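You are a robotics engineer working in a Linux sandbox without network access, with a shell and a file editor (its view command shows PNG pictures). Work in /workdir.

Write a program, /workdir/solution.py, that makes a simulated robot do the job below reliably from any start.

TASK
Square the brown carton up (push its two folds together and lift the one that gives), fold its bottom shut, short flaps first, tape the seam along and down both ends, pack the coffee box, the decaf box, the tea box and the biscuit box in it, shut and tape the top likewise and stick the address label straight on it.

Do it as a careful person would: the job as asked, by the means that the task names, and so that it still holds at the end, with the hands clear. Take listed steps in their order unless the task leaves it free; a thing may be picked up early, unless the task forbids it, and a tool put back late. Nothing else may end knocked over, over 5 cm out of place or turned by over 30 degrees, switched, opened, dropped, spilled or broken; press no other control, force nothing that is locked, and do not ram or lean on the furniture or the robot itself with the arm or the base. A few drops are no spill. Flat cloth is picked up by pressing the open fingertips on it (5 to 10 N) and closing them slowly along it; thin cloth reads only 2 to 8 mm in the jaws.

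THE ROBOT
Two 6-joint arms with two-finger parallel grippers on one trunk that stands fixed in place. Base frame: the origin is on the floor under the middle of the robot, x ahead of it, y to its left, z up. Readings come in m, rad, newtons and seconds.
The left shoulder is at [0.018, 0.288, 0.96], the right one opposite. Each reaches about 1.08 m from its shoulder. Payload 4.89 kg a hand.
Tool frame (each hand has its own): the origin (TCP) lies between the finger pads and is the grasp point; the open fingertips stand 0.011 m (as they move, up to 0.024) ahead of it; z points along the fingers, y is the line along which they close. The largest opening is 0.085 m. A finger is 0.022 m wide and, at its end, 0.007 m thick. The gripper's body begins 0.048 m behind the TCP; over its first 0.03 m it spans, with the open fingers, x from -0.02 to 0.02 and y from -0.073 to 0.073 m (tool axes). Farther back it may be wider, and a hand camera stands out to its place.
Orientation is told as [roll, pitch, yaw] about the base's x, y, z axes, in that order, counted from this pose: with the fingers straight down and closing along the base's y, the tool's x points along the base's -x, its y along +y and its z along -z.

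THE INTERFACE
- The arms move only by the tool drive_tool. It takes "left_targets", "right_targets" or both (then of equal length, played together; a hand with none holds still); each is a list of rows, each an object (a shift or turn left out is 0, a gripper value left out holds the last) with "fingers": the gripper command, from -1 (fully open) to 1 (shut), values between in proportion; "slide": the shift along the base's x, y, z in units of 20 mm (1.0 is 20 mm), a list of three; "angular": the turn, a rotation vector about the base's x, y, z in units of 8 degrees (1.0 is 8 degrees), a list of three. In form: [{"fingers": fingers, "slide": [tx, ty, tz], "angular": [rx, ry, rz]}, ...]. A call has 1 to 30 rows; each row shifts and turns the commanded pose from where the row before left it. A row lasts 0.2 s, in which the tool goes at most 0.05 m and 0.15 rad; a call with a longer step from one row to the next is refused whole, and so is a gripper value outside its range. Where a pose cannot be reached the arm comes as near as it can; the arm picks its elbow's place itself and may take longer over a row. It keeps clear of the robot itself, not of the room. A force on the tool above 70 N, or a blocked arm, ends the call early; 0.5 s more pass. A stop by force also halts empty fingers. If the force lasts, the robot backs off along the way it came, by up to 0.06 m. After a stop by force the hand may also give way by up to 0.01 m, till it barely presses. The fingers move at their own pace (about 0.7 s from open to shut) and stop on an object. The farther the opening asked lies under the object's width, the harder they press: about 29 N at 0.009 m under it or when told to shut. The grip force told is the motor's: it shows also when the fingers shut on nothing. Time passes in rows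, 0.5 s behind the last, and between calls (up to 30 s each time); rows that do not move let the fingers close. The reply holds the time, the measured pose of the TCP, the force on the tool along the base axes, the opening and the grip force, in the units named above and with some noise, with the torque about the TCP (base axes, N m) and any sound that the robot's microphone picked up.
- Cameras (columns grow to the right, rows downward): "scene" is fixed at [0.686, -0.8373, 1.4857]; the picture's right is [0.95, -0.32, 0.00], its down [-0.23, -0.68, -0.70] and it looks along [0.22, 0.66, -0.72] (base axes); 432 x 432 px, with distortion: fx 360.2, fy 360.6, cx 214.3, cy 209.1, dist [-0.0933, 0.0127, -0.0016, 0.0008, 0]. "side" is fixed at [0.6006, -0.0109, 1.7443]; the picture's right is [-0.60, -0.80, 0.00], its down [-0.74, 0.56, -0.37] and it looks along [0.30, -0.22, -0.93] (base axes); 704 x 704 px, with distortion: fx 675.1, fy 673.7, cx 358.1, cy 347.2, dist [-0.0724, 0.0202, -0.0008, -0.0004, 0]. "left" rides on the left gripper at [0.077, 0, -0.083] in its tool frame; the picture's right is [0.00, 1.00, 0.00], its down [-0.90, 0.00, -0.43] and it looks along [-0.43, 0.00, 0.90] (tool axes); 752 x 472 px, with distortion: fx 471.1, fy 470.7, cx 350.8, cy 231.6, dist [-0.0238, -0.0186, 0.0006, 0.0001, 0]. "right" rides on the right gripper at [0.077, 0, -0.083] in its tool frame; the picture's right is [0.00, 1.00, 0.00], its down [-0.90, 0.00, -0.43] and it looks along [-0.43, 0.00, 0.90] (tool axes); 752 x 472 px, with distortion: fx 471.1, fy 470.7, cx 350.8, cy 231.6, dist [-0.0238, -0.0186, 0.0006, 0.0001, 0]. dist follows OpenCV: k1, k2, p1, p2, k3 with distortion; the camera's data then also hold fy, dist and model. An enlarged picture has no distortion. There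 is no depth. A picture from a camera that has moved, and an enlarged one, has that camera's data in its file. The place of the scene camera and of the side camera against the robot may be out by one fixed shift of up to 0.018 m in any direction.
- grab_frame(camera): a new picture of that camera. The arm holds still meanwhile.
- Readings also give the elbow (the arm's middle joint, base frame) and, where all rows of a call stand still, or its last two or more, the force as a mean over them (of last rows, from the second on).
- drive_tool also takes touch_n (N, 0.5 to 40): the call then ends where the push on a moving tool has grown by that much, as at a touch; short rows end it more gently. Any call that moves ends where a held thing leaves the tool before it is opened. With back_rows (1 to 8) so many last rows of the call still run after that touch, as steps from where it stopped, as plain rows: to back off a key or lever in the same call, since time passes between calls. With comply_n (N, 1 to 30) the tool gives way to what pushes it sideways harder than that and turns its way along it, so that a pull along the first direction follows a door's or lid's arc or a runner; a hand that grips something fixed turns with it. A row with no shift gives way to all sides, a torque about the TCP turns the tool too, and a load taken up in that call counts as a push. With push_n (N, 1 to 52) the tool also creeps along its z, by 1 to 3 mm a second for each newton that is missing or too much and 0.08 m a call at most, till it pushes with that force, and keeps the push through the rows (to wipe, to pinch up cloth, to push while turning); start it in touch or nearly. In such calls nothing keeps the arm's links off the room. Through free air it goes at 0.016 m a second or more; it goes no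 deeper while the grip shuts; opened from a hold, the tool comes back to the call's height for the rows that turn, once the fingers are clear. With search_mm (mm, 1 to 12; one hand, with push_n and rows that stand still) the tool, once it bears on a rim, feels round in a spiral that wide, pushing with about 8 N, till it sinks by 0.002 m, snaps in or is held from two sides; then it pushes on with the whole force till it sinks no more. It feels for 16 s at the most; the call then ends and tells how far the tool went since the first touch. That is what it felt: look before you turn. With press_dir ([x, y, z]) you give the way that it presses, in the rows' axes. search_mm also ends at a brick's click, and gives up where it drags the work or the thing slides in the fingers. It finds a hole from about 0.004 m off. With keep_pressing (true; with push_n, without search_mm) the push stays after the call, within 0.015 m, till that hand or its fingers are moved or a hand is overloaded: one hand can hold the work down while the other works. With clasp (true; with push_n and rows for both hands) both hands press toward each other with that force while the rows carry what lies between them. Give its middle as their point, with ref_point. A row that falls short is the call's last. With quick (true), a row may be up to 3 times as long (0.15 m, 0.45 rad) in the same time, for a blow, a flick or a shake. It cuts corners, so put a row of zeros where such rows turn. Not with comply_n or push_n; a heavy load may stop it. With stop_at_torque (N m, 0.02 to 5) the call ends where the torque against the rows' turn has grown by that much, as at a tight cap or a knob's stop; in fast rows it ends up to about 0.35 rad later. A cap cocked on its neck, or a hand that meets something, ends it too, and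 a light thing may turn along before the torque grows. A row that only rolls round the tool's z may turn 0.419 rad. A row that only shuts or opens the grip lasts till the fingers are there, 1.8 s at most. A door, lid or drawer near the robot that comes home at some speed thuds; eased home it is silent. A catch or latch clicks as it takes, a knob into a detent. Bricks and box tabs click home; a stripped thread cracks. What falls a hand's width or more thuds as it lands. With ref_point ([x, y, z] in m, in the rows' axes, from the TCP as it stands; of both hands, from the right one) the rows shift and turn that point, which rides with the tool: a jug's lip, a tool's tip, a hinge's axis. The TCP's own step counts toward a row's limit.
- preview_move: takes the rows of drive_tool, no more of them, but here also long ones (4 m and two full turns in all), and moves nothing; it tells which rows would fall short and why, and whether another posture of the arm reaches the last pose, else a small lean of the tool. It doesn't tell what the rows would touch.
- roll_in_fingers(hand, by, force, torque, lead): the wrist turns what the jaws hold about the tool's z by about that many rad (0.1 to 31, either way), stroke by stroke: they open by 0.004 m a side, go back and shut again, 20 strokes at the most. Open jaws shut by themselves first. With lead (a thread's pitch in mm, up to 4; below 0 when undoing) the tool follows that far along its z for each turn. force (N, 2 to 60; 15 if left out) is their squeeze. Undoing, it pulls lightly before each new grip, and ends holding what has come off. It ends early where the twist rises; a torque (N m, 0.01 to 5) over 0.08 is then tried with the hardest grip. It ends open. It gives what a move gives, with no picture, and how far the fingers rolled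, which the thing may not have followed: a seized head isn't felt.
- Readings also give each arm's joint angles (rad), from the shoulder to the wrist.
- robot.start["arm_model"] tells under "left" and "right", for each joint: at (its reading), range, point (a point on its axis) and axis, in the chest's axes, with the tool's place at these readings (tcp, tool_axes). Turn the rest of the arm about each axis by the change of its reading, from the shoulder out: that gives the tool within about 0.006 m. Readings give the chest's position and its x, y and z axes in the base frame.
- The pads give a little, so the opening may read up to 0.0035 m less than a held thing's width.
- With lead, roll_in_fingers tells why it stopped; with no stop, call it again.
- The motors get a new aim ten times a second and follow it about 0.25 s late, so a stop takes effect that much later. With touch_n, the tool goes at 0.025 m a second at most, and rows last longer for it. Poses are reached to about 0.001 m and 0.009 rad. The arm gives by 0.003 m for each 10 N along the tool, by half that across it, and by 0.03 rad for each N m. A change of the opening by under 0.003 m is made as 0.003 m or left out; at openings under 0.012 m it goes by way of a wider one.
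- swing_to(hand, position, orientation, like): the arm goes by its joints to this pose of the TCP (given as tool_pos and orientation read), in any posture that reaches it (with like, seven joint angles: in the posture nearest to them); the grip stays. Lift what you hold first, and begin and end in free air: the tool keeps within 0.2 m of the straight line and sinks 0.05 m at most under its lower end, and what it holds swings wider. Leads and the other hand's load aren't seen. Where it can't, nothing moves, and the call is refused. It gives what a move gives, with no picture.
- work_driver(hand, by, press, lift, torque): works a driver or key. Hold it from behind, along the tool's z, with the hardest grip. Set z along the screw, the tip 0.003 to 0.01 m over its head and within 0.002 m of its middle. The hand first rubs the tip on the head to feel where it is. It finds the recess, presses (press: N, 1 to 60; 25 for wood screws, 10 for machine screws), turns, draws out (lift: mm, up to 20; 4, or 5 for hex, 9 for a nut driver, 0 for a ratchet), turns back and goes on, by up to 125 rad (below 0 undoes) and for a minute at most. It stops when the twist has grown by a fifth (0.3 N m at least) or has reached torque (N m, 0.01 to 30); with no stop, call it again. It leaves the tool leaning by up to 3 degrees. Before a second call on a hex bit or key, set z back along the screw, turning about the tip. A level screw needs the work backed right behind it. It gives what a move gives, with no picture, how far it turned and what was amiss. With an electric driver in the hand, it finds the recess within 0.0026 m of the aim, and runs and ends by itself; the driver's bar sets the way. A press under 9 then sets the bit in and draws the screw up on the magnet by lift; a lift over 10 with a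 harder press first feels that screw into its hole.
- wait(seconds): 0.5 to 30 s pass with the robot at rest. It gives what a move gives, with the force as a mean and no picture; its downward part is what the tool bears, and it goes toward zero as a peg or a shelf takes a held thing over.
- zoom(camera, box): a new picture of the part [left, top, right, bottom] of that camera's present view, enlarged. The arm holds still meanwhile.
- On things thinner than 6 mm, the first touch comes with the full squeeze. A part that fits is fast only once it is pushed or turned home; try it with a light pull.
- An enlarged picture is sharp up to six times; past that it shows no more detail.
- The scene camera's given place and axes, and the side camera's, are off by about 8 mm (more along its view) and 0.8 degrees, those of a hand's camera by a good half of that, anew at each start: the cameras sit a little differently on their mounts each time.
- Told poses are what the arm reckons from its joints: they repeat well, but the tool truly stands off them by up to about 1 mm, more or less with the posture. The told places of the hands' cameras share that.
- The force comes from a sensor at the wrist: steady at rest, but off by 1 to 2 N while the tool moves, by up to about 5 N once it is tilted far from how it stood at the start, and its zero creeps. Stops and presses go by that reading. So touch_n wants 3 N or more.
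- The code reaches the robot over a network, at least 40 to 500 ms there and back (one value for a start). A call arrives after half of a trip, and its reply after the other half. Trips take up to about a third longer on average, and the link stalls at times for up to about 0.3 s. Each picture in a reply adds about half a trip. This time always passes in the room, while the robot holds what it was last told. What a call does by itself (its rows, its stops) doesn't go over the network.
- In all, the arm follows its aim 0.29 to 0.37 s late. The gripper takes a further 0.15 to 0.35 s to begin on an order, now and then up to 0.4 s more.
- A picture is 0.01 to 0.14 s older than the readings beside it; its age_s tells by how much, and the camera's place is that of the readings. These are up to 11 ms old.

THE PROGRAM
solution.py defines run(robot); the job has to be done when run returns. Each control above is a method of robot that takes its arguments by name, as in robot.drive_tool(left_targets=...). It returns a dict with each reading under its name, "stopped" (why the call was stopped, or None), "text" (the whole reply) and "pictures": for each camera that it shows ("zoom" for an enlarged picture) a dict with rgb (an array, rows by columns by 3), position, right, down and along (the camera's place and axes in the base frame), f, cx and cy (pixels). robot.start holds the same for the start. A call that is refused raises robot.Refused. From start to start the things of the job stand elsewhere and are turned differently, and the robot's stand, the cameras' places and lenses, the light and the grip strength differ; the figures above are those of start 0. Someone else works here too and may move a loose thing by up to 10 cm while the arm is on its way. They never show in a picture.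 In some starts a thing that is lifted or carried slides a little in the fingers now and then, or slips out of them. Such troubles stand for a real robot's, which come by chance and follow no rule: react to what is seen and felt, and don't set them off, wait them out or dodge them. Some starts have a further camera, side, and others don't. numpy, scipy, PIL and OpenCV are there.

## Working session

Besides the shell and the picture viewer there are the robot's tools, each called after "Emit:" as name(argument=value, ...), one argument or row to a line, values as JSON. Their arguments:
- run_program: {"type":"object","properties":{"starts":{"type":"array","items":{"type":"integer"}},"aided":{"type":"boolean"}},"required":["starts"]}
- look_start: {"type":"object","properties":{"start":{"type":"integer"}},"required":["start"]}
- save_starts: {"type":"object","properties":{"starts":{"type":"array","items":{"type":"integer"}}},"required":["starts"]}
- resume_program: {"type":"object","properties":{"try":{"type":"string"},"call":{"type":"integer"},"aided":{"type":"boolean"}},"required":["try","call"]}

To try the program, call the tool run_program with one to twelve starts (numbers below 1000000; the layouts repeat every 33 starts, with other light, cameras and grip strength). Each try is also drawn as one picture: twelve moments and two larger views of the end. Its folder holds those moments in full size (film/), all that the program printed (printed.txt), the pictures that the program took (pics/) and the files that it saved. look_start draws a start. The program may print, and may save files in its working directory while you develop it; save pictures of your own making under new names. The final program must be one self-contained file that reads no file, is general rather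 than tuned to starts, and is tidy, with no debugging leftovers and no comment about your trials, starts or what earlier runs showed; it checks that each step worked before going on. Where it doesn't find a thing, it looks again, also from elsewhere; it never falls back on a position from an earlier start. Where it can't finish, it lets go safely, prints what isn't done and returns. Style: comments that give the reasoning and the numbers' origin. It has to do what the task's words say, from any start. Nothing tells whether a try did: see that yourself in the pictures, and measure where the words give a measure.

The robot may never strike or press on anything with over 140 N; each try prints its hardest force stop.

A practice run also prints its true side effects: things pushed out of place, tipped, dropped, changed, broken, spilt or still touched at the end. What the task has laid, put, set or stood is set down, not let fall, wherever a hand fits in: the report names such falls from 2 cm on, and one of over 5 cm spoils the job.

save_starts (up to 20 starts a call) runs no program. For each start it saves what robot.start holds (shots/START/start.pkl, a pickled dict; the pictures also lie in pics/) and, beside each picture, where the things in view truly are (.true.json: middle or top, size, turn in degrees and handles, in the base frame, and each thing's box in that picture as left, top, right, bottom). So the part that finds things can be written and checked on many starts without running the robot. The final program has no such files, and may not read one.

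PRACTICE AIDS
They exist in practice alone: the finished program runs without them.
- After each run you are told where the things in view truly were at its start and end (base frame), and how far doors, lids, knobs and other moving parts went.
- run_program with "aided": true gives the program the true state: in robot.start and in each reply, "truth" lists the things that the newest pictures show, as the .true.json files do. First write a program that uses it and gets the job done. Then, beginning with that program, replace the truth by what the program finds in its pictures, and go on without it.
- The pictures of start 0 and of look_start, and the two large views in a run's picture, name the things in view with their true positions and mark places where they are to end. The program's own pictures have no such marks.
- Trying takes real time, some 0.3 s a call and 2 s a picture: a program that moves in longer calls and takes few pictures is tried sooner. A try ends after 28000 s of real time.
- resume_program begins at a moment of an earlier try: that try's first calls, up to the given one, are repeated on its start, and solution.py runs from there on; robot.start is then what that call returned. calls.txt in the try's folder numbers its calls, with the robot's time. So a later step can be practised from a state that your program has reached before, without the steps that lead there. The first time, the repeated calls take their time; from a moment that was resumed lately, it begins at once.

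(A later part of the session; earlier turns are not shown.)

```bash
cd /workdir && cat src/c_eyes.py
```

```text
# ---------------------------------------------------------------- seeing

BENCH_GUESS = 0.74  # an ordinary bench's height, until it has been felt
SEEN = 0.55  # a thing counts as seen from this agreement on; wrong fits stay below it, right ones reach 0.7 to 0.95
CAMERA = vec(0.077, 0, -0.083)  # on the hand, in the tool's axes
CAMERA_AXES = np.c_[(0, 1, 0), (-0.9021, 0, -0.4315), (-0.4315, 0, 0.9021)]  # right, down, along

# Hue (middle, half range) and the chroma from which it counts, both against the bench's grey.
COLOURS = {"coffee": (-30, 19, 0.2), "decaf": (85, 32, 0.14), "tea": (36, 14, 0.3), "biscuit": (200, 35, 0.16),
           "carton": (10, 11, 0.38), "gun": (-32, 19, 0.55), "gun and tape": (-15, 35, 1.15)}


def camera_pose(eye, target, spin=0.0):
    """The pose of an open hand whose camera stands at eye and looks at target."""
    along = unit(target - eye)
    right = rot(Z, spin) @ Y
    right = unit(right - along * (right @ along))
    axes = Rotation.from_matrix(np.c_[right, np.cross(along, right), along] @ CAMERA_AXES.T).as_matrix()
    return Pose(eye - axes @ CAMERA, axes, OPEN)


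def ramp(value, low, high):
    return np.clip((value - low) / (high - low), 0, 1)


def corners(xs, ys, zs):
    return np.array(list(itertools.product(xs, ys, zs)), float)


class Shape(namedtuple("Shape", "kind shear short near far", defaults=[90.0, 0.0, 0.0, 0.0])):
    """How the carton lies and is folded.

    kind: "flat", "tube" (lying open), "inverted" (standing on its top flaps), "lying" (with the
    bottom shut and facing away) or "upright". shear is the angle between its walls; short, near
    and far tell how far the upper flaps of a standing carton are folded in.
    """

    @property
    def middle(self):
        """The height of the middle of the walls."""
        return {"flat": 0.0055, "inverted": HALF_TUBE, "upright": HALF_SHUT}.get(self.kind, HALF_WIDE * sin(self.shear) + CARD)

    def parts(self):
        """The corners of its convex parts, in its own axes."""
        if self.kind == "flat":
            return [corners((-HALF_TUBE, HALF_TUBE), (-HALF_FLAT, HALF_FLAT), (0.001, 0.01))]
        wide, long, skew = HALF_WIDE * sin(self.shear) + CARD, HALF_LONG + CARD, HALF_WIDE * cos(self.shear)
        if self.kind in ("tube", "lying"):
            back = HALF_TUBE if self.kind == "tube" else HALF_SHUT
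            return [np.vstack([corners((-HALF_TUBE, back), (-long - s * skew, long - s * skew), [wide + s * wide]) for s in (-1, 1)])]
        ends = {s: (-long - s * skew, long - s * skew) for s in (-1, 1)}
        parts = [np.vstack([corners([s * wide], ends[s], (0, self.middle + LONG_HINGE)) for s in ends])]
        for s, angle in ((-1, self.near), (1, self.far)):
            parts.append(np.vstack([corners([s * (HALF_WIDE * sin(self.shear) + CARD * cos(angle) - r * sin(angle))],
                                            np.add(ends[s], (CARD, -CARD)),
                                            [self.middle + LONG_HINGE + CARD * sin(angle) + r * cos(angle)]) for r in (0, FLAP)]))
        for end in (0, 1):
            inward = 1 - 2 * end
            parts.append(np.array([(s * (wide - 2 * CARD), ends[s][end] + inward * r * sin(self.short),
                                    self.middle + SHORT_HINGE + r * cos(self.short)) for s in ends for r in (0, FLAP)]))
        return parts

    def blocks(self, place):
        """Its bounding block or, when it stands open, those of its four sides."""
        points = np.vstack(self.parts())
        low, high = points.min(0) * (1, 1, 0), points.max(0)
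        if self.kind != "upright" or self.near or self.far:
            return [Block(place, low, high)]
        return [Block(place, low + inward * (high - low - CARD), high) for inward in (X, Y)] + [
            Block(place, low, high - inward * (high - low - CARD)) for inward in (X, Y)]

    def foldings(self):
        """What it may look like: a long flap stands open, has sprung halfway back or is taped down."""
        if self.kind not in ("inverted", "upright"):
            return [self]
        return [self._replace(short=88 if near else 0, near=near, far=far) for near in (0, 48) for far in (0, 48)] + [
            Shape(self.kind, 90, 90, 90, 90)]


def box_parts(size, base=0.0):
    length, width, height = size
    return [corners((-length / 2, length / 2), (-width / 2, width / 2), (base, base + height))]


def wheel(middle, radius, zs):
    return np.array([middle + (radius * cos(a), radius * sin(a), z) for a in range(0, 360, 20) for z in zs])


HANDLE = corners((-0.065, 0.063), (-HANDLE_WIDTH / 2, HANDLE_WIDTH / 2), (0.015, 0.043))
# The convex parts of each thing that show its colour; of the gun, the red handle and hub.
PARTS = {"gun": [HANDLE, wheel(GUN_HUB, 0.036, [0.027])], "carton": Shape("flat").parts(),
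         "label": box_parts((LABEL_LONG, LABEL_WIDE, 0), LABEL_HEIGHT), **{name: box_parts(BOXES[name]) for name in BOXES}}
# Upside down, the gun's plate hides all of the hub but a segment.
UPTURNED_GUN = [np.minimum(HANDLE, (0.052, 1, 1)), wheel(GUN_HUB * (1, -1, 1), 0.036, [0.024])[11:17]]


def climb(score, start, steps, halvings=5):
    """The best values near start, found by trying a step each way, with ever smaller steps."""
    best, steps = np.array(start, float), np.array(steps, float)
    top = score(best)
    for _ in range(halvings + 1):
        for _ in range(25):
            before = best
            for step in np.diag(steps):
                for trial in (best + step, best - step):
                    value = score(trial)
                    if value > top:
                        best, top = trial, value
                        break
            if best is before:
                break
        steps /= 2
    return best, top


class Picture:
    """An undistorted picture of a hand camera, with its colours measured against the bench."""

    def __init__(self, hand, data, mount, pose, balls):
        """pose is that of the camera's hand, and balls stand for the other arm."""
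        self.hand = hand
        self.lens = np.array([[data["f"], 0, data["cx"]], [0, data.get("fy", data["f"]), data["cy"]], [0, 0, 1]])
        self.rgb = cv2.undistort(data["rgb"], self.lens, np.asarray(data.get("dist", np.zeros(5)), float))
        self.told = np.asarray(data["position"], float), np.c_[data["right"], data["down"], data["along"]]
        self.remount(mount)
        inner, tip = pose.w / 2 - 0.003, tip_length(pose.w) + 0.003
        fingers = [corners((-x, x), (s * inner, s * outer), zs) @ pose.R.T + pose.p for s in (1, -1)
                   for x, outer, zs in ((0.014, inner + 0.015, (tip - 0.04, tip)), (0.022, 0.076, (-0.05, tip - 0.03)))]
        clear = 1 - self.outline(fingers)
        for *centre, radius in balls:
            x, y, depth = (centre - self.position) @ self.axes
            if depth > radius + 0.012:
                size = data["f"] * (radius + 0.007) * math.hypot(x, y, depth) / depth ** 2
                cv2.circle(clear, tuple(map(int, self.project(centre))), int(size), 0, -1)
        self.clear = clear > 0
        red, green, blue = np.log(cv2.GaussianBlur(self.rgb.astype(np.float32), (0, 0), 0.9) + 8).transpose(2, 0, 1)
        shades = np.stack([red - blue, 2 * green - red - blue, (red + green + blue) / 3])
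        grey = self.clear & (np.abs(shades[0] + 0.1) < 0.25) & (np.abs(shades[1]) < 0.2) & (shades[2] > 4.2)
        bench = np.median(shades[:, grey], axis=1) if grey.any() else vec(0, 0, 5)
        warm, green, self.light = shades - bench[:, None, None].astype(np.float32)
        self.hue, self.chroma = np.degrees(np.arctan2(green, warm)), np.hypot(warm, green)

    def remount(self, mount):
        """Correct the told place of the camera by a shift and a turn in its own axes."""
        position, axes = self.told
        self.position, self.axes = position + axes @ mount[:3], axes @ Rotation.from_rotvec(mount[3:]).as_matrix()

    def project(self, points):
        seen = (np.asarray(points) - self.position) @ self.axes @ self.lens.T
        return seen[..., :2] / np.maximum(seen[..., 2:], 0.02)

    def rays(self, pixels):
        rays = np.c_[pixels, np.ones(len(pixels))] @ np.linalg.inv(self.lens).T @ self.axes.T
        return rays / np.linalg.norm(rays, axis=1, keepdims=True)

    def sample(self, image, grid):
        """The image's values at a grid of points; 0 where the picture does not show them."""
        return cv2.remap(image, self.project(grid).astype(np.float32), None, cv2.INTER_LINEAR)

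    def outline(self, parts):
        mask = np.zeros(self.rgb.shape[:2], np.uint8)
        for part in parts:
            cv2.fillConvexPoly(mask, cv2.convexHull(np.round(self.project(part) * 16).astype(np.int32)), 1, shift=4)
        return mask

    def white(self):
        top = max(0.25, np.percentile(self.light[self.clear], 99.7))
        return ramp(self.light, 0.4 * top, 0.7 * top) * ramp(self.chroma, 0.5, 0.35)

    def beyond(self, point):
        """The pixels that look past a line along y, such as the bench's edge."""
        a, b, c = np.cross(point - self.position, Y) @ self.axes @ np.linalg.inv(self.lens)
        rows, columns = np.indices(self.clear.shape)
        return a * columns + b * rows + c > 0

    def evidence(self, name, white=0.8, edge=None):
        """For each pixel, from -1 to 1, how much it looks like the thing; 0 where it is hidden."""
        if name == "bench":
            like = ramp(self.chroma, 0.35, 0.22) * ramp(self.light, -0.75, -0.5)
        elif name == "label":
            like = cv2.morphologyEx(self.white(), cv2.MORPH_CLOSE, np.ones((5, 5)))
        else:
            hue, spread, chroma = COLOURS[name]
            if name == "carton":  # card looks yellower where its red is overexposed, and in deep shade
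                spread = spread + 20 * np.maximum(ramp(self.rgb[..., 0], 235, 250), ramp(self.light, -0.9, -1.5)) * (self.hue > hue)
            like = ramp(self.chroma, 0.6 * chroma, 1.4 * chroma) * ramp(np.abs(wrap(self.hue - hue)), spread + 3, spread - 3)
            if name in BOXES:  # each has a white band, and its top can glare
                like = np.maximum(like, white * self.white())
            elif name == "carton":  # the floor is as dark a brown as its inside, but only shows before the bench's edge
                like *= np.maximum(ramp(self.light, -1.3, -0.9), 0 if edge is None else self.beyond(edge))
        return ((2 * like - 1) * self.clear).astype(np.float32)


def level_grid(xs, ys, z):
    return np.stack([*np.meshgrid(xs, ys, indexing="ij"), np.full((len(xs), len(ys)), z)], axis=-1)


class Eyes:
    """Finds things by fitting their outlines to the colours in pictures of the hand cameras."""

    CELL = 0.004
    XS, YS = np.arange(0.3, 1.25, CELL), np.arange(-1.1, 0.75, CELL)  # all that the arms can reach

    def __init__(self, robot):
        self.robot, self.height = robot, BENCH_GUESS
        self.mounts = {hand: np.zeros(6) for hand in HANDS}

    def picture(self, hand, pose, balls):
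        return Picture(hand, self.robot.grab_frame(camera=hand)["pictures"][hand], self.mounts[hand], pose, balls)

    def calibrate(self, pictures):
        """Find how the cameras really sit: rays to the same bit of print have to meet."""
        cell = 0.0008
        grid = level_grid(np.arange(0.5, 1.2, cell), np.arange(-0.5, 0.5, cell), self.height + 0.04)
        sift, features = cv2.SIFT_create(contrastThreshold=0.02), []
        for picture in pictures:  # seen from straight above, the print looks alike in all of them
            seen = cv2.erode(picture.sample(picture.clear.astype(np.uint8), grid), np.ones((15, 15)))
            keys, looks = sift.detectAndCompute(picture.sample(cv2.cvtColor(picture.rgb, cv2.COLOR_RGB2GRAY), grid), seen)
            points = grid[0, 0] + np.array([(key.pt[1], key.pt[0], 0) for key in keys]).reshape(-1, 3) * cell
            features.append((picture, points, looks))
        pairs = []
        for (first, points, looks), (second, other_points, other_looks) in itertools.combinations(features, 2):
            if len(points) > 1 and len(other_points) > 1:
                matches = [(best.queryIdx, best.trainIdx) for best, rival in cv2.BFMatcher().knnMatch(looks, other_looks, 2)
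                           if best.distance < 0.8 * rival.distance
                           and np.linalg.norm(points[best.queryIdx] - other_points[best.trainIdx]) < 0.08]
                if matches:
                    own, others = np.array(matches).T
                    pairs.append((first, first.project(points[own]), second, second.project(other_points[others])))

        def misses(mounts):
            """By how many half millimetres the rays miss, and how far the mounts are off in usual errors."""
            self.mounts = dict(zip(HANDS, mounts.reshape(2, 6) * np.repeat((0.004, 0.007), 3)))
            for picture in pictures:
                picture.remount(self.mounts[picture.hand])
            gaps = []
            for first, pixels, second, other_pixels in pairs:
                across = np.cross(first.rays(pixels), second.rays(other_pixels))
                gaps.append(across @ (second.position - first.position) / (np.linalg.norm(across, axis=1) + 1e-6) / 0.0005)
            return np.concatenate([*gaps, mounts])

        mounts = np.zeros(12)
        for tolerance in (10, 3, 1):
            mounts = least_squares(misses, mounts, loss="cauchy", f_scale=tolerance).x
        return int(np.sum(np.abs(misses(mounts)[:-12]) < 2))

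    def top_view(self, pictures, images, height):
        """The mean of some images over a level plane; 0 where none of them shows it."""
        grid = level_grid(self.XS, self.YS, self.height + height)
        views = sum(picture.sample(picture.clear.astype(np.float32), grid) for picture in pictures)
        return sum(picture.sample(image, grid) for picture, image in zip(pictures, images)) / np.maximum(views, 1)

    def bench(self, pictures):
        """The bench as a block that stands on its near edge, or None."""
        view = self.top_view(pictures, [picture.evidence("bench") for picture in pictures], 0) > 0.3
        rows = view.mean(axis=1)
        edge = int(np.argmax(rows > 0.35 * rows.max()))
        columns = np.flatnonzero(view[edge + 2:edge + 60].mean(axis=0) > 0.4)
        if len(columns) < 100:
            return None
        return Block(Place((self.XS[edge], 0, self.height), 0), (0, self.YS[columns[0]], -0.04), (0.8, self.YS[columns[-1]], 0))

    def agreement(self, pictures, images, parts):
        """How well an outline is filled with its colour and how little spills over it, from -1 to 1."""
        inside, around = [], []
        for picture, image in zip(pictures, images):
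            mask = picture.outline(parts)
            inside.append(image[(mask > 0) & picture.clear])
            around.append(image[(cv2.dilate(mask, np.ones((17, 17))) > cv2.dilate(mask, np.ones((5, 5)))) & picture.clear])
        inside, around = np.concatenate(inside), np.concatenate(around)
        return float(inside.mean() - around.mean()) / 2 if min(len(inside), len(around)) > 300 else -1.0

    def gathered(self, pictures, images, parts):
        """The sum of the evidence within an outline."""
        masks = (picture.outline(parts) for picture in pictures)
        return sum(cv2.mean(image, mask)[0] * cv2.countNonZero(mask) for image, mask in zip(images, masks))

    def fit(self, pictures, images, model, start, steps):
        """The values for which a model's outlines gather the most evidence, and their agreement."""
        values, total = climb(lambda values: self.gathered(pictures, images, model(values)), start, steps)
        return values, total, self.agreement(pictures, images, model(values))

    def place(self, values):
        return Place((values[0], values[1], self.height), values[2])

    def find(self, name, pictures, area, parts=None):
        """Where a thing lies, with its middle over a block, and how well the pictures agree with that."""
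        parts = parts or PARTS[name]
        view = self.top_view(pictures, [picture.evidence(name, 0.6) for picture in pictures], parts[0][:, 2].max())
        reach = int(np.linalg.norm(np.vstack(parts)[:, :2], axis=1).max() / self.CELL) + 5
        cells = area.place.local(level_grid(self.XS, self.YS, 0))[..., :2]
        allowed = np.all((cells > area.low[:2]) & (cells < area.high[:2]), axis=-1)
        yaws, matches = range(0, 360, 5) if name == "gun" else range(-90, 90, 5), []
        for yaw in yaws:
            foot = np.zeros((2 * reach + 1, 2 * reach + 1), np.uint8)
            for part in parts:
                cells = (part @ rot(Z, yaw).T)[:, 1::-1] / self.CELL + reach
                cv2.fillConvexPoly(foot, cv2.convexHull(np.round(cells).astype(np.int32)), 1)
            ring = cv2.dilate(foot, np.ones((7, 7))) - foot
            matches.append(cv2.filter2D(view, -1, foot / foot.sum() - 0.7 * ring / ring.sum(), borderType=cv2.BORDER_CONSTANT))
        match, best_yaw = allowed * np.max(matches, axis=0), np.argmax(matches, axis=0)
        images, fits = [picture.evidence(name) for picture in pictures], []
        for _ in range(3):  # from above, the gun's hub can pass for the red box: try the runners-up too
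            row, column = np.unravel_index(match.argmax(), match.shape)
            values, _, agreement = self.fit(pictures, images, lambda values: [self.place(values).points(part) for part in parts],
                                            (self.XS[row], self.YS[column], yaws[best_yaw[row, column]]), (0.006, 0.006, 4))
            fits.append((self.place(values), agreement))
            cv2.circle(match, (int(column), int(row)), 12, 0, -1)
            if agreement > 0.8 or match.max() < 0.4:
                break
        return max(fits, key=lambda fit: fit[1])

    def gun(self, pictures, area):
        """Where the gun lies and whether upside down, or None. The way that accounts for more of its red wins."""
        images, fits = [picture.evidence("gun") for picture in pictures], []
        for upturned, parts in ((False, PARTS["gun"]), (True, UPTURNED_GUN)):
            place, agreement = self.find("gun", pictures, area, parts)
            if agreement > SEEN:
                fits.append((self.gathered(pictures, images, [place.points(part) for part in parts]), place, upturned))
        return max(fits, key=lambda fit: fit[0])[1:] if fits else None

    def carton(self, pictures, edge, guess, shapes):
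        """The place and shape that fit best, starting from a guess and some shapes, or None."""
        images, fits = [picture.evidence("carton", edge=edge) for picture in pictures], []
        for shape in shapes:
            shear = [shape.shear] if shape.kind in ("tube", "inverted") and shape.near < 90 else []

            def sheared(values):
                return shape._replace(shear=float(np.clip(values[3], 10, 135))) if shear else shape

            values, _, agreement = self.fit(
                pictures, images, lambda values: [self.place(values).points(part) for part in sheared(values).parts()],
                (*guess.origin[:2], guess.yaw, *shear), (0.012, 0.012, 4, 12)[:3 + len(shear)])
            fits.append((agreement, self.place(values), sheared(values)))
        agreement, place, shape = max(fits, key=lambda fit: fit[0])
        self.last = agreement
        return (place, shape) if agreement > SEEN else None

    def gun_grasp(self, picture, pose):
        """How a hand at a pose holds the gun, as its pose in the gun's axes, or None."""
        def grasp(values):
            return Pose(GUN_GRIP + (values[0], 0, values[1]), rot(Y, -values[2]) @ DOWN, 0.0)

        def fitted(name, parts, start, steps):
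            return self.fit([picture], [picture.evidence(name)], lambda values: [
                (part - grasp(values).p) @ grasp(values).R @ pose.R.T + pose.p for part in parts], start, steps)

        # The roll and the handle together give the droop, and the handle's end the slide along it.
        values, _, agreement = max((fitted("gun and tape", [HANDLE, wheel(GUN_HUB, 0.056, (-0.024, 0.024))], (0, 0, droop), (0, 0.004, 4))
                                    for droop in (0, 12, 24)), key=lambda fit: fit[1])
        values = fitted("gun", [HANDLE], values, (0.004, 0, 0))[0]
        self.last = values * (1000, 1000, 1), agreement
        return grasp(values) if agreement > SEEN else None

    def taped(self, pictures, place, top):
        """Whether tape lies along the seam and down both ends, given a picture of each end.

        Tape is redder than card by a tenth, or less blue where the red is overexposed. So the
        middle 24 mm of the strip's 48 are compared with the card on both sides of it.
        """
        across = np.r_[span(-0.012, 0.012, 0.002), span(-0.06, -0.04, 0.002), span(0.04, 0.06, 0.002)]
        middle = np.abs(across) < 0.02
        for picture in pictures:
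            side = SIDE[picture.hand]
            stations = ([(side * y, top) for y in span(0, HALF_LONG - 0.012, 0.01)]
                        + [(side * (HALF_LONG + CARD), top - drop) for drop in (0.018, 0.026, 0.034)])
            grid = place.points([[(x, y, z) for x in across] for y, z in stations])
            red, green, blue = np.log(picture.sample(picture.rgb, grid) + 8.0).transpose(2, 0, 1)
            contrast = np.max([shade[:, middle].mean(axis=1) - shade[:, ~middle].mean(axis=1)
                               for shade in (red - green, (red - blue) / 3)], axis=0)
            self.last = contrast
            if contrast.min() < 0.035:
                return False
        return True

    def label(self, picture, guess, parts):
        """Where the label is, near a guess and given its parts in the guess's axes, or None."""
        values, _, agreement = self.fit([picture], [picture.evidence("label")],
                                        lambda values: [guess.shifted(*values).points(part) for part in parts],
                                        (0, 0, 0), (0.006, 0.006, 4))
        self.last = agreement
        return guess.shifted(*values) if agreement > 0.5 else None
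```

```bash
cd /workdir && sed -n 1,330p src/d_job.py
```

```text
# ---------------------------------------------------------------- the job

# The seam is turned this far from the bench's edge: then the right wrist, which follows the
# gun to the carton's left end, stays clear of the left arm, which holds the carton there.
WORK_YAW = 19.0
WORK_INSET = 0.09  # the carton's middle from the bench's edge: as near as it stands safely
OVERVIEWS = (0.0, 0.06, -0.04)  # how far the views of the whole bench are shifted, one after the other
PINCHED = 0.02     # how much of the label's 30 mm overhang goes between the fingers


def end_axes(hand, tilt, roll=0.0):
    """A hand at the carton's end: fingers side by side along it, wrist tilted outward."""
    return rot(Y, roll) @ rot(X, -SIDE[hand] * tilt) @ rot(Z, -SIDE[hand] * 90) @ DOWN


def edge_at(point, axes, opening):
    """The pose that puts the inner edge of the fingertips (in end_axes) on a point."""
    return tip_at(point, axes, opening, -HALF_FINGER)


def pinch_axes(hand, pitch):
    """A hand that points along x, pitched down, with one finger above the other and its camera outward."""
    return rot(Y, pitch - 90) @ rot(Z, -SIDE[hand] * 90) @ DOWN


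def flat_block(place):
    return centred_block(place, 2 * HALF_TUBE, 2 * HALF_FLAT, 0.013)


def gun_blocks(place):
    """The handle, the roll and the nose."""
    return [Block(place, (-0.065, -0.012, 0), (0.065, 0.012, 0.045)),
            Block(place, (0.062, -0.032, 0), (0.178, 0.084, 0.058)),
            Block(place, (0.178, -0.047, 0), (0.241, 0.02, 0.058))]


def is_free(hand, pose, blocks, room=0.0, load=None):
    """Whether a hand reaches a pose with its arm and its load clear of some blocks."""
    return in_reach(hand, pose) and min(block.gap(arm_balls(hand, pose, load)) for block in blocks) > room


def gun_balls(grasp):
    """The gun in the axes of a hand that holds it, with room under the nose, which may droop in the fingers."""
    roll = np.c_[wheel(GUN_HUB, 0.034, [0])[::2], np.full(9, 0.03)]
    balls = np.vstack([rod((-0.055, 0, 0.03), (0.06, 0, 0.03), 0.017), roll,
                       *(rod((0.185, -0.015, z), (0.225, -0.033, z), 0.014) for z in (-0.01, 0.014, 0.044))])
    return placed(balls - (*grasp.p, 0), 0, grasp.R.T)


class Box(namedtuple("Box", "place size")):
    """One of the goods: the middle of the face that it lies on, and its size as it lies."""

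    def block(self):
        return centred_block(self.place, *self.size)

    @property
    def tumbled(self):
        return self.size[2] > min(self.size)


# A thing in a hand. For a box, grasp is the hand's pose in its axes, and source the Box as it lay.
Carried = namedtuple("Carried", "name hand grasp source", defaults=[None, None])


class Job:
    def __init__(self, robot):
        self.arms, self.eyes = Arms(robot), Eyes(robot)
        self.bench = None        # Block; its place lies on the near edge
        self.carton = None       # Place under the middle of its walls
        self.shape = None        # Shape that it has now
        self.spot = None         # Place where it is worked
        self.gun = self.gun_home = self.label = None
        self.boxes = {}          # those that are neither packed nor carried
        self.packed = []
        self.carried = None      # stays set for a thing that has slipped out, until it is found
        self.way_home = None     # the poses that put the gun down, as it is held now
        self.strips = Counter()  # of tape laid, by the way the carton stood

    # ------------------------------------------------------------ getting about

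    def obstacles(self, *but):
        """Blocks for everything to keep clear of, but for some things given by name. The bench comes first."""
        if self.bench is None:  # before the survey: keep well above any bench in reach
            return [Block(Place((0.4, 0, 0), 0), (0, -1, 0), (1, 1, 0.9))]
        blocks = {"bench": [self.bench], "carton": self.shape.blocks(self.carton),
                  "feeder": [centred_block(self.label, LABEL_LONG, 0.12, LABEL_HEIGHT)],
                  "gun": gun_blocks(self.gun) if self.gun else [],
                  # The sheet of instructions leans back behind the things of the job; a wall is just past the bench's right end.
                  "sheet": [Block(self.bench.place, (x, -1.5, 0), (1, self.label.origin[1] + 0.05, z)) for x, z in ((0.4, 0.12), (0.46, 0.42))],
                  "wall": [Block(self.bench.place, (-1, -1.5, -1), (1, self.bench.low[1] - 0.025, 1))]}
        blocks.update({name: [box.block()] for name, box in self.boxes.items()})
        return [block for name, group in blocks.items() if name not in but for block in group]

    def travel(self, hand, pose, room=0.02, **how):
        """Go through free air. The other hand, if idle, gives way where it leaves too little room."""
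        arms, other = self.arms, OTHER[hand]
        path = arms.route(hand, pose, self.obstacles())
        if (path is None or arms.apart(hand, pose) < room) and other not in arms.pressing:
            self.rest(other)
            path = arms.route(hand, pose, self.obstacles())
        if path is None:
            raise Trouble(f"no free way for the {hand} hand to {np.round(pose.p, 2)}")
        arms.follow({hand: path}, **how)

    def rest(self, hand):
        path = self.arms.route(hand, Pose(vec(0.48, 0.42 * SIDE[hand], 1.15), DOWN), self.obstacles())
        if path:
            self.arms.follow({hand: path})

    def above(self, hand, pose, height):
        """The pose lifted, and tilted toward the shoulder if the arm needs that up there."""
        tip = pose.p + pose.R[:, 2] * tip_length(pose.w) + Z * height
        return tip_at(tip, leaning_to_reach(hand, [tip], pose.R, pose.w), pose.w)

    def snap(self, hand):
        other = OTHER[hand]
        return self.eyes.picture(hand, self.arms.pose(hand), arm_balls(other, self.arms.aim[other]))

    def look(self, hand, eye, target, spin=0.0):
        """A picture of a target from a point, or from as near to it as the arm reaches."""
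        back = unit((SHOULDER[hand] - eye) * (1, 1, 0))
        for drawn in np.arange(0, 0.4, 0.03):
            pose = camera_pose(eye + back * drawn, target, spin)
            if in_reach(hand, pose, 0.02):
                break
        self.travel(hand, pose, room=0.05)
        return self.snap(hand)

    # ------------------------------------------------------------ finding things

    def overview(self, shift=0.0):
        """Three pictures from high up, which together show the bench from end to end."""
        return [self.look(hand, vec(0.56 + shift, y + SIDE[hand] * shift, 1.3 - shift), vec(0.8 + shift, at + SIDE[hand] * shift, BENCH_GUESS))
                for hand, y, at in ((LEFT, 0.15, 0.15), (RIGHT, -0.42, -0.42), (RIGHT, -0.42, -0.72))]

    def survey(self):
        # Views of the same things with the hand turned far both ways show how its camera really sits.
        pictures = [self.look(hand, vec(x, SIDE[hand] * y, 1.16), vec(0.85, 0, BENCH_GUESS), SIDE[hand] * spin)
                    for hand in HANDS for x, y, spin in ((0.64, 0.34, -65), (0.56, -0.06, 50))]
        pictures += self.overview()
        self.eyes.calibrate(pictures)
        self.take_stock(pictures)
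        # Everything is seen from above, so its place depends on the bench's height: feel for that.
        on_bench = next(tip_at(place.origin, DOWN, 0.0) for place in self.free_places(0.06, 0.12, self.carton.origin)
                        if place.yaw == 0 and in_reach(LEFT, Pose(place.at(z=0.11), DOWN), 0.025))
        self.travel(LEFT, moved(on_bench, Z * 0.06), room=0.12)
        lower = self.arms.feel(LEFT, on_bench, -Z, within=0.03)
        self.arms.go(LEFT, moved(on_bench, Z * 0.08))
        if lower is None or lower < -0.03:
            raise Trouble("the bench is not where it seemed to be")
        if abs(lower) > 0.002:
            self.eyes.height -= lower
            self.take_stock(pictures)
        self.gun_home = self.gun

    def take_stock(self, pictures):
        for shift in OVERVIEWS:
            if shift:
                pictures += self.overview(shift)
            bench = self.eyes.bench(pictures)
            if bench is None:
                continue
            found = {name: self.eyes.find(name, pictures, bench) for name in PARTS}
            if all(agreement > SEEN for _, agreement in found.values()):
                self.bench, self.shape = bench, Shape("flat")
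                self.carton, self.gun, self.label = (found[name][0] for name in ("carton", "gun", "label"))
                self.boxes = {name: Box(found[name][0], size) for name, size in BOXES.items()}
                return
        raise Trouble("the bench, with everything for the job on it, is not to be seen")

    def views(self, picture, point):
        """A close picture and the bench round a point in it; then, for as long as is needed, views of all the bench."""
        yield [picture], centred_block(Place(point, 0), 0.3, 0.3, 0)
        for shift in OVERVIEWS:
            yield self.overview(shift), self.bench

    def find_label(self):
        hand, before = LEFT if self.label.origin[1] > -0.05 else RIGHT, self.label
        for pictures, area in self.views(self.look(hand, before.at(-0.17, 0, 0.3), before.at(z=LABEL_HEIGHT)), before.origin):
            place, agreement = self.eyes.find("label", pictures, area)
            if agreement > SEEN:
                return place
        raise Trouble("the label is not to be seen")

    def find_gun(self, point):
        """Look for the gun, in the end from right above it. Tells whether it lies upside down."""
        for _ in range(4):
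            below = Place((*point[:2], self.eyes.height), 0)
            views = self.views(self.look(RIGHT, below.at(-0.1, 0, 0.33), below.at(0.03)), below.origin)
            found = next(filter(None, itertools.starmap(self.eyes.gun, views)), None)
            if found is None:
                break
            self.gun, upturned = found
            point = self.gun.at(0.05)
            if np.linalg.norm(point - below.origin) < 0.03:
                return upturned
        raise Trouble("the tape gun is not to be seen")

    def find_box(self, name, pictures, area, size, base):
        """The box, taken to lie in some way at some height, and how well the pictures agree with that."""
        place, agreement = self.eyes.find(name, pictures, area, box_parts(size, base))
        return Box(Place(place.at(z=base), place.yaw), size), agreement

    def search_box(self, name, point):
        """Look for a box that may have tumbled, and may lie on card or on another box."""
        length, width, height = BOXES[name]
        is_open = self.shape.kind == "upright"

        def views():
            for near in [point] + [self.carton.origin] * is_open:
                below = Place((*near[:2], self.eyes.height), 0)
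                yield ([self.look(hand, below.at(-0.04, SIDE[hand] * 0.06, 0.42), below.at(0.03)) for hand in HANDS],
                       centred_block(below, 0.36, 0.4, 0))
            for shift in OVERVIEWS:
                yield self.overview(shift), self.bench

        for pictures, area in views():
            guesses = [(area, 0)] + [(area, 0.01)] * (self.shape.kind == "flat")
            guesses += [(box.block(), box.size[2]) for box in self.boxes.values()]
            guesses += [(self.inside(), 2 * CARD + base) for base in (0, BOXES["coffee"][2])] * is_open
            box, agreement = max((self.find_box(name, pictures, area, size, base) for area, base in guesses
                                  for size in ((length, width, height), (length, height, width), (width, height, length))),
                                 key=lambda found: found[1])
            if agreement > SEEN:
                return box
        raise Trouble(f"the {name} box is not to be seen")

    def see_carton(self, *shapes):
        """Measure the carton from both sides. Tells whether it is of the kind of the first shape."""
        pictures, shapes = [], shapes or self.shape.foldings()
        for back, out, up in ((0.15, 0.22, 0.4), (0.22, 0.08, 0.46)):
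            base = Place(self.carton.origin + Z * shapes[0].middle * 0.8, 0)
            for hand in HANDS:  # aimed a little high, since the fingers hide the picture's far part
                pictures.append(self.look(hand, base.at(-back, SIDE[hand] * out, up), base.at(0, 0, 0.07),
                                          -SIDE[hand] * math.degrees(math.atan2(out, back))))
            found = self.eyes.carton(pictures, self.bench.place.origin, self.carton, shapes)
            if found:
                self.carton, self.shape = found
                return self.shape.kind == shapes[0].kind
        raise Trouble("the carton does not look as it should")

    # ------------------------------------------------------------ boxes

    def inside(self):
        return centred_block(self.carton, 2 * HALF_WIDE, 2 * HALF_LONG, 0)

    def in_carton(self, box):
        return self.shape.kind == "upright" and bool(np.all(np.abs(self.carton.local(box.place.origin)[:2]) < (HALF_WIDE, HALF_LONG)))

    def box_grasps(self, name, upright=False):
        """For each hand that can take a box across its width, its best pose in the box's axes; the better hand first.

        The hand stands 12 mm off the middle toward its camera, which is what lets it set the box
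        near the carton's end, and takes only the top 22 mm, which keeps its knuckles high.
        """
        place, (_, width, height) = box = self.boxes[name]
        around, scored = self.obstacles(name), []
        tight = -0.012 if self.in_carton(box) else -0.002  # open flaps give way
        leans = [(0, 0)] if upright else itertools.product((0, 12, -12, 24, -24, 36, -36), (0, 6, -6, 12, -12))
        for (pitch, tilt), spin, hand, spare in itertools.product(leans, (0, 180), HANDS, (0.02, 0.012)):
            axes = rot(Z, spin) @ rot(X, tilt) @ rot(Y, pitch) @ DOWN
            grasp = tip_at(rot(Z, spin) @ vec(-0.012, 0, height - 0.022), axes, width)._replace(w=width + spare)
            pose = place.pose(grasp)
            if in_reach(hand, pose) and in_reach(hand, moved(pose, Z * 0.06), 0.006):
                balls = arm_balls(hand, pose)
                room = min(block.gap(balls) for block in around)
                if room > tight:
                    scored.append((min(room, 0.006) * 1000 + spare * 100 - abs(pitch) / 8 - abs(tilt) / 2
                                   - abs(posture(hand, pose).q[5]) / 3, hand, grasp))
        grasps = {}
        for _, hand, grasp in sorted(scored, key=lambda entry: -entry[0]):
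            grasps.setdefault(hand, grasp)
        return grasps

    def take_box(self, name, hand, upright=False):
        """Look at a box from close by and lift it. Tells whether it is in the hand."""
        arms, before = self.arms, self.boxes[name]
        length, width, height = before.size
        lift = 0.2 if self.in_carton(before) else 0.06
        pose = before.place.pose(self.box_grasps(name, upright)[hand])
        self.travel(hand, self.above(hand, pose._replace(w=OPEN), lift + 0.09), room=0.2)
        box, agreement = self.find_box(name, [self.snap(hand)], centred_block(before.place, 0.25, 0.25, 0),
                                       before.size, before.place.origin[2] - self.eyes.height)
        if agreement > SEEN:
            self.boxes[name] = box
            grasp = self.box_grasps(name, upright).get(hand)
            if grasp is None or not box.place.near(before.place, 0.025, 20, 180):
                return False
            pose = box.place.pose(grasp)
            self.travel(hand, self.above(hand, pose, lift - 0.015), room=0.08)
            blocked = arms.follow({hand: [moved(pose, Z * 0.045), pose]}, step=0.005, touch=8)
            core = corners((-1, 0, 1), (-1, 1), (0, 1)) * (length / 2 - 0.012, width / 2 - 0.012, height - 0.024) + Z * 0.012
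            # 4 mm under its width holds the box with little more than the least force of the jaws.
            taken = not blocked and arms.take(hand, width, width - 0.004, np.c_[(core - grasp.p) @ grasp.R, np.full(len(core), 0.014)])
            if taken:
                self.carried = Carried(name, hand, grasp._replace(w=width - 0.004), self.boxes.pop(name))
                pose = pose._replace(w=width - 0.004)
            else:
                arms.grip(hand, pose.w)
            arms.follow({hand: [moved(arms.aim[hand], Z * 0.03), self.above(hand, pose, lift)]}, step=0.015)
            if taken:
                return True
        self.boxes[name] = self.search_box(name, before.place.origin)
        return False

    def set_down(self, pose, opening, force=3.5, lowest=0.05):
        """Lower what is carried until it stands, at a pose of the hand or at most so much lower, and open."""
        arms, hand = self.arms, self.carried.hand
        stands = arms.feel(hand, pose, -Z, force=force) is not None or arms.shift(hand, -Z * 0.04, step=0.004, touch=force)
        if not stands or arms.aim[hand].p[2] < pose.p[2] - lowest:
            raise Trouble(f"the {self.carried.name} does not come to stand where it should")
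        arms.load[hand] = self.carried = None
        arms.grip(hand, opening)

    def free_places(self, length, width, near, keep_clear=(), but=None):
        """Places on the bench where there is room for a rectangle, the nearest first."""
        around = self.obstacles(but)[1:] + [centred_block(self.carton, 0.15, 0.22, 0.1), *keep_clear,
                                            Block(self.gun_home or self.gun, (-0.08, -0.08, 0), (0.24, 0.14, 0.1))]  # where the gun swings
        xs, ys = np.arange(0.06, 0.34, 0.015), np.arange(self.bench.low[1] + 0.06, self.bench.high[1] - 0.055, 0.015)
        points = sorted((self.bench.place.at(x, y) for x in xs for y in ys), key=lambda p: np.linalg.norm(p - near))
        for point, yaw in itertools.product(points, (0, 90, 180, 270)):
            outline = centred_block(Place(point, yaw), length, width, 0).foot()
            if all(block.gap(outline) > 0 for block in around):
                yield Place(point, yaw)

    def parking(self, carried, keep_clear):
        """The nearest place for a box, with room for the fingers, and the hand's pose there; or None.

        A box that has tumbled is set on its edge, tipped past its balance, so that it ends flat.
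        """
```

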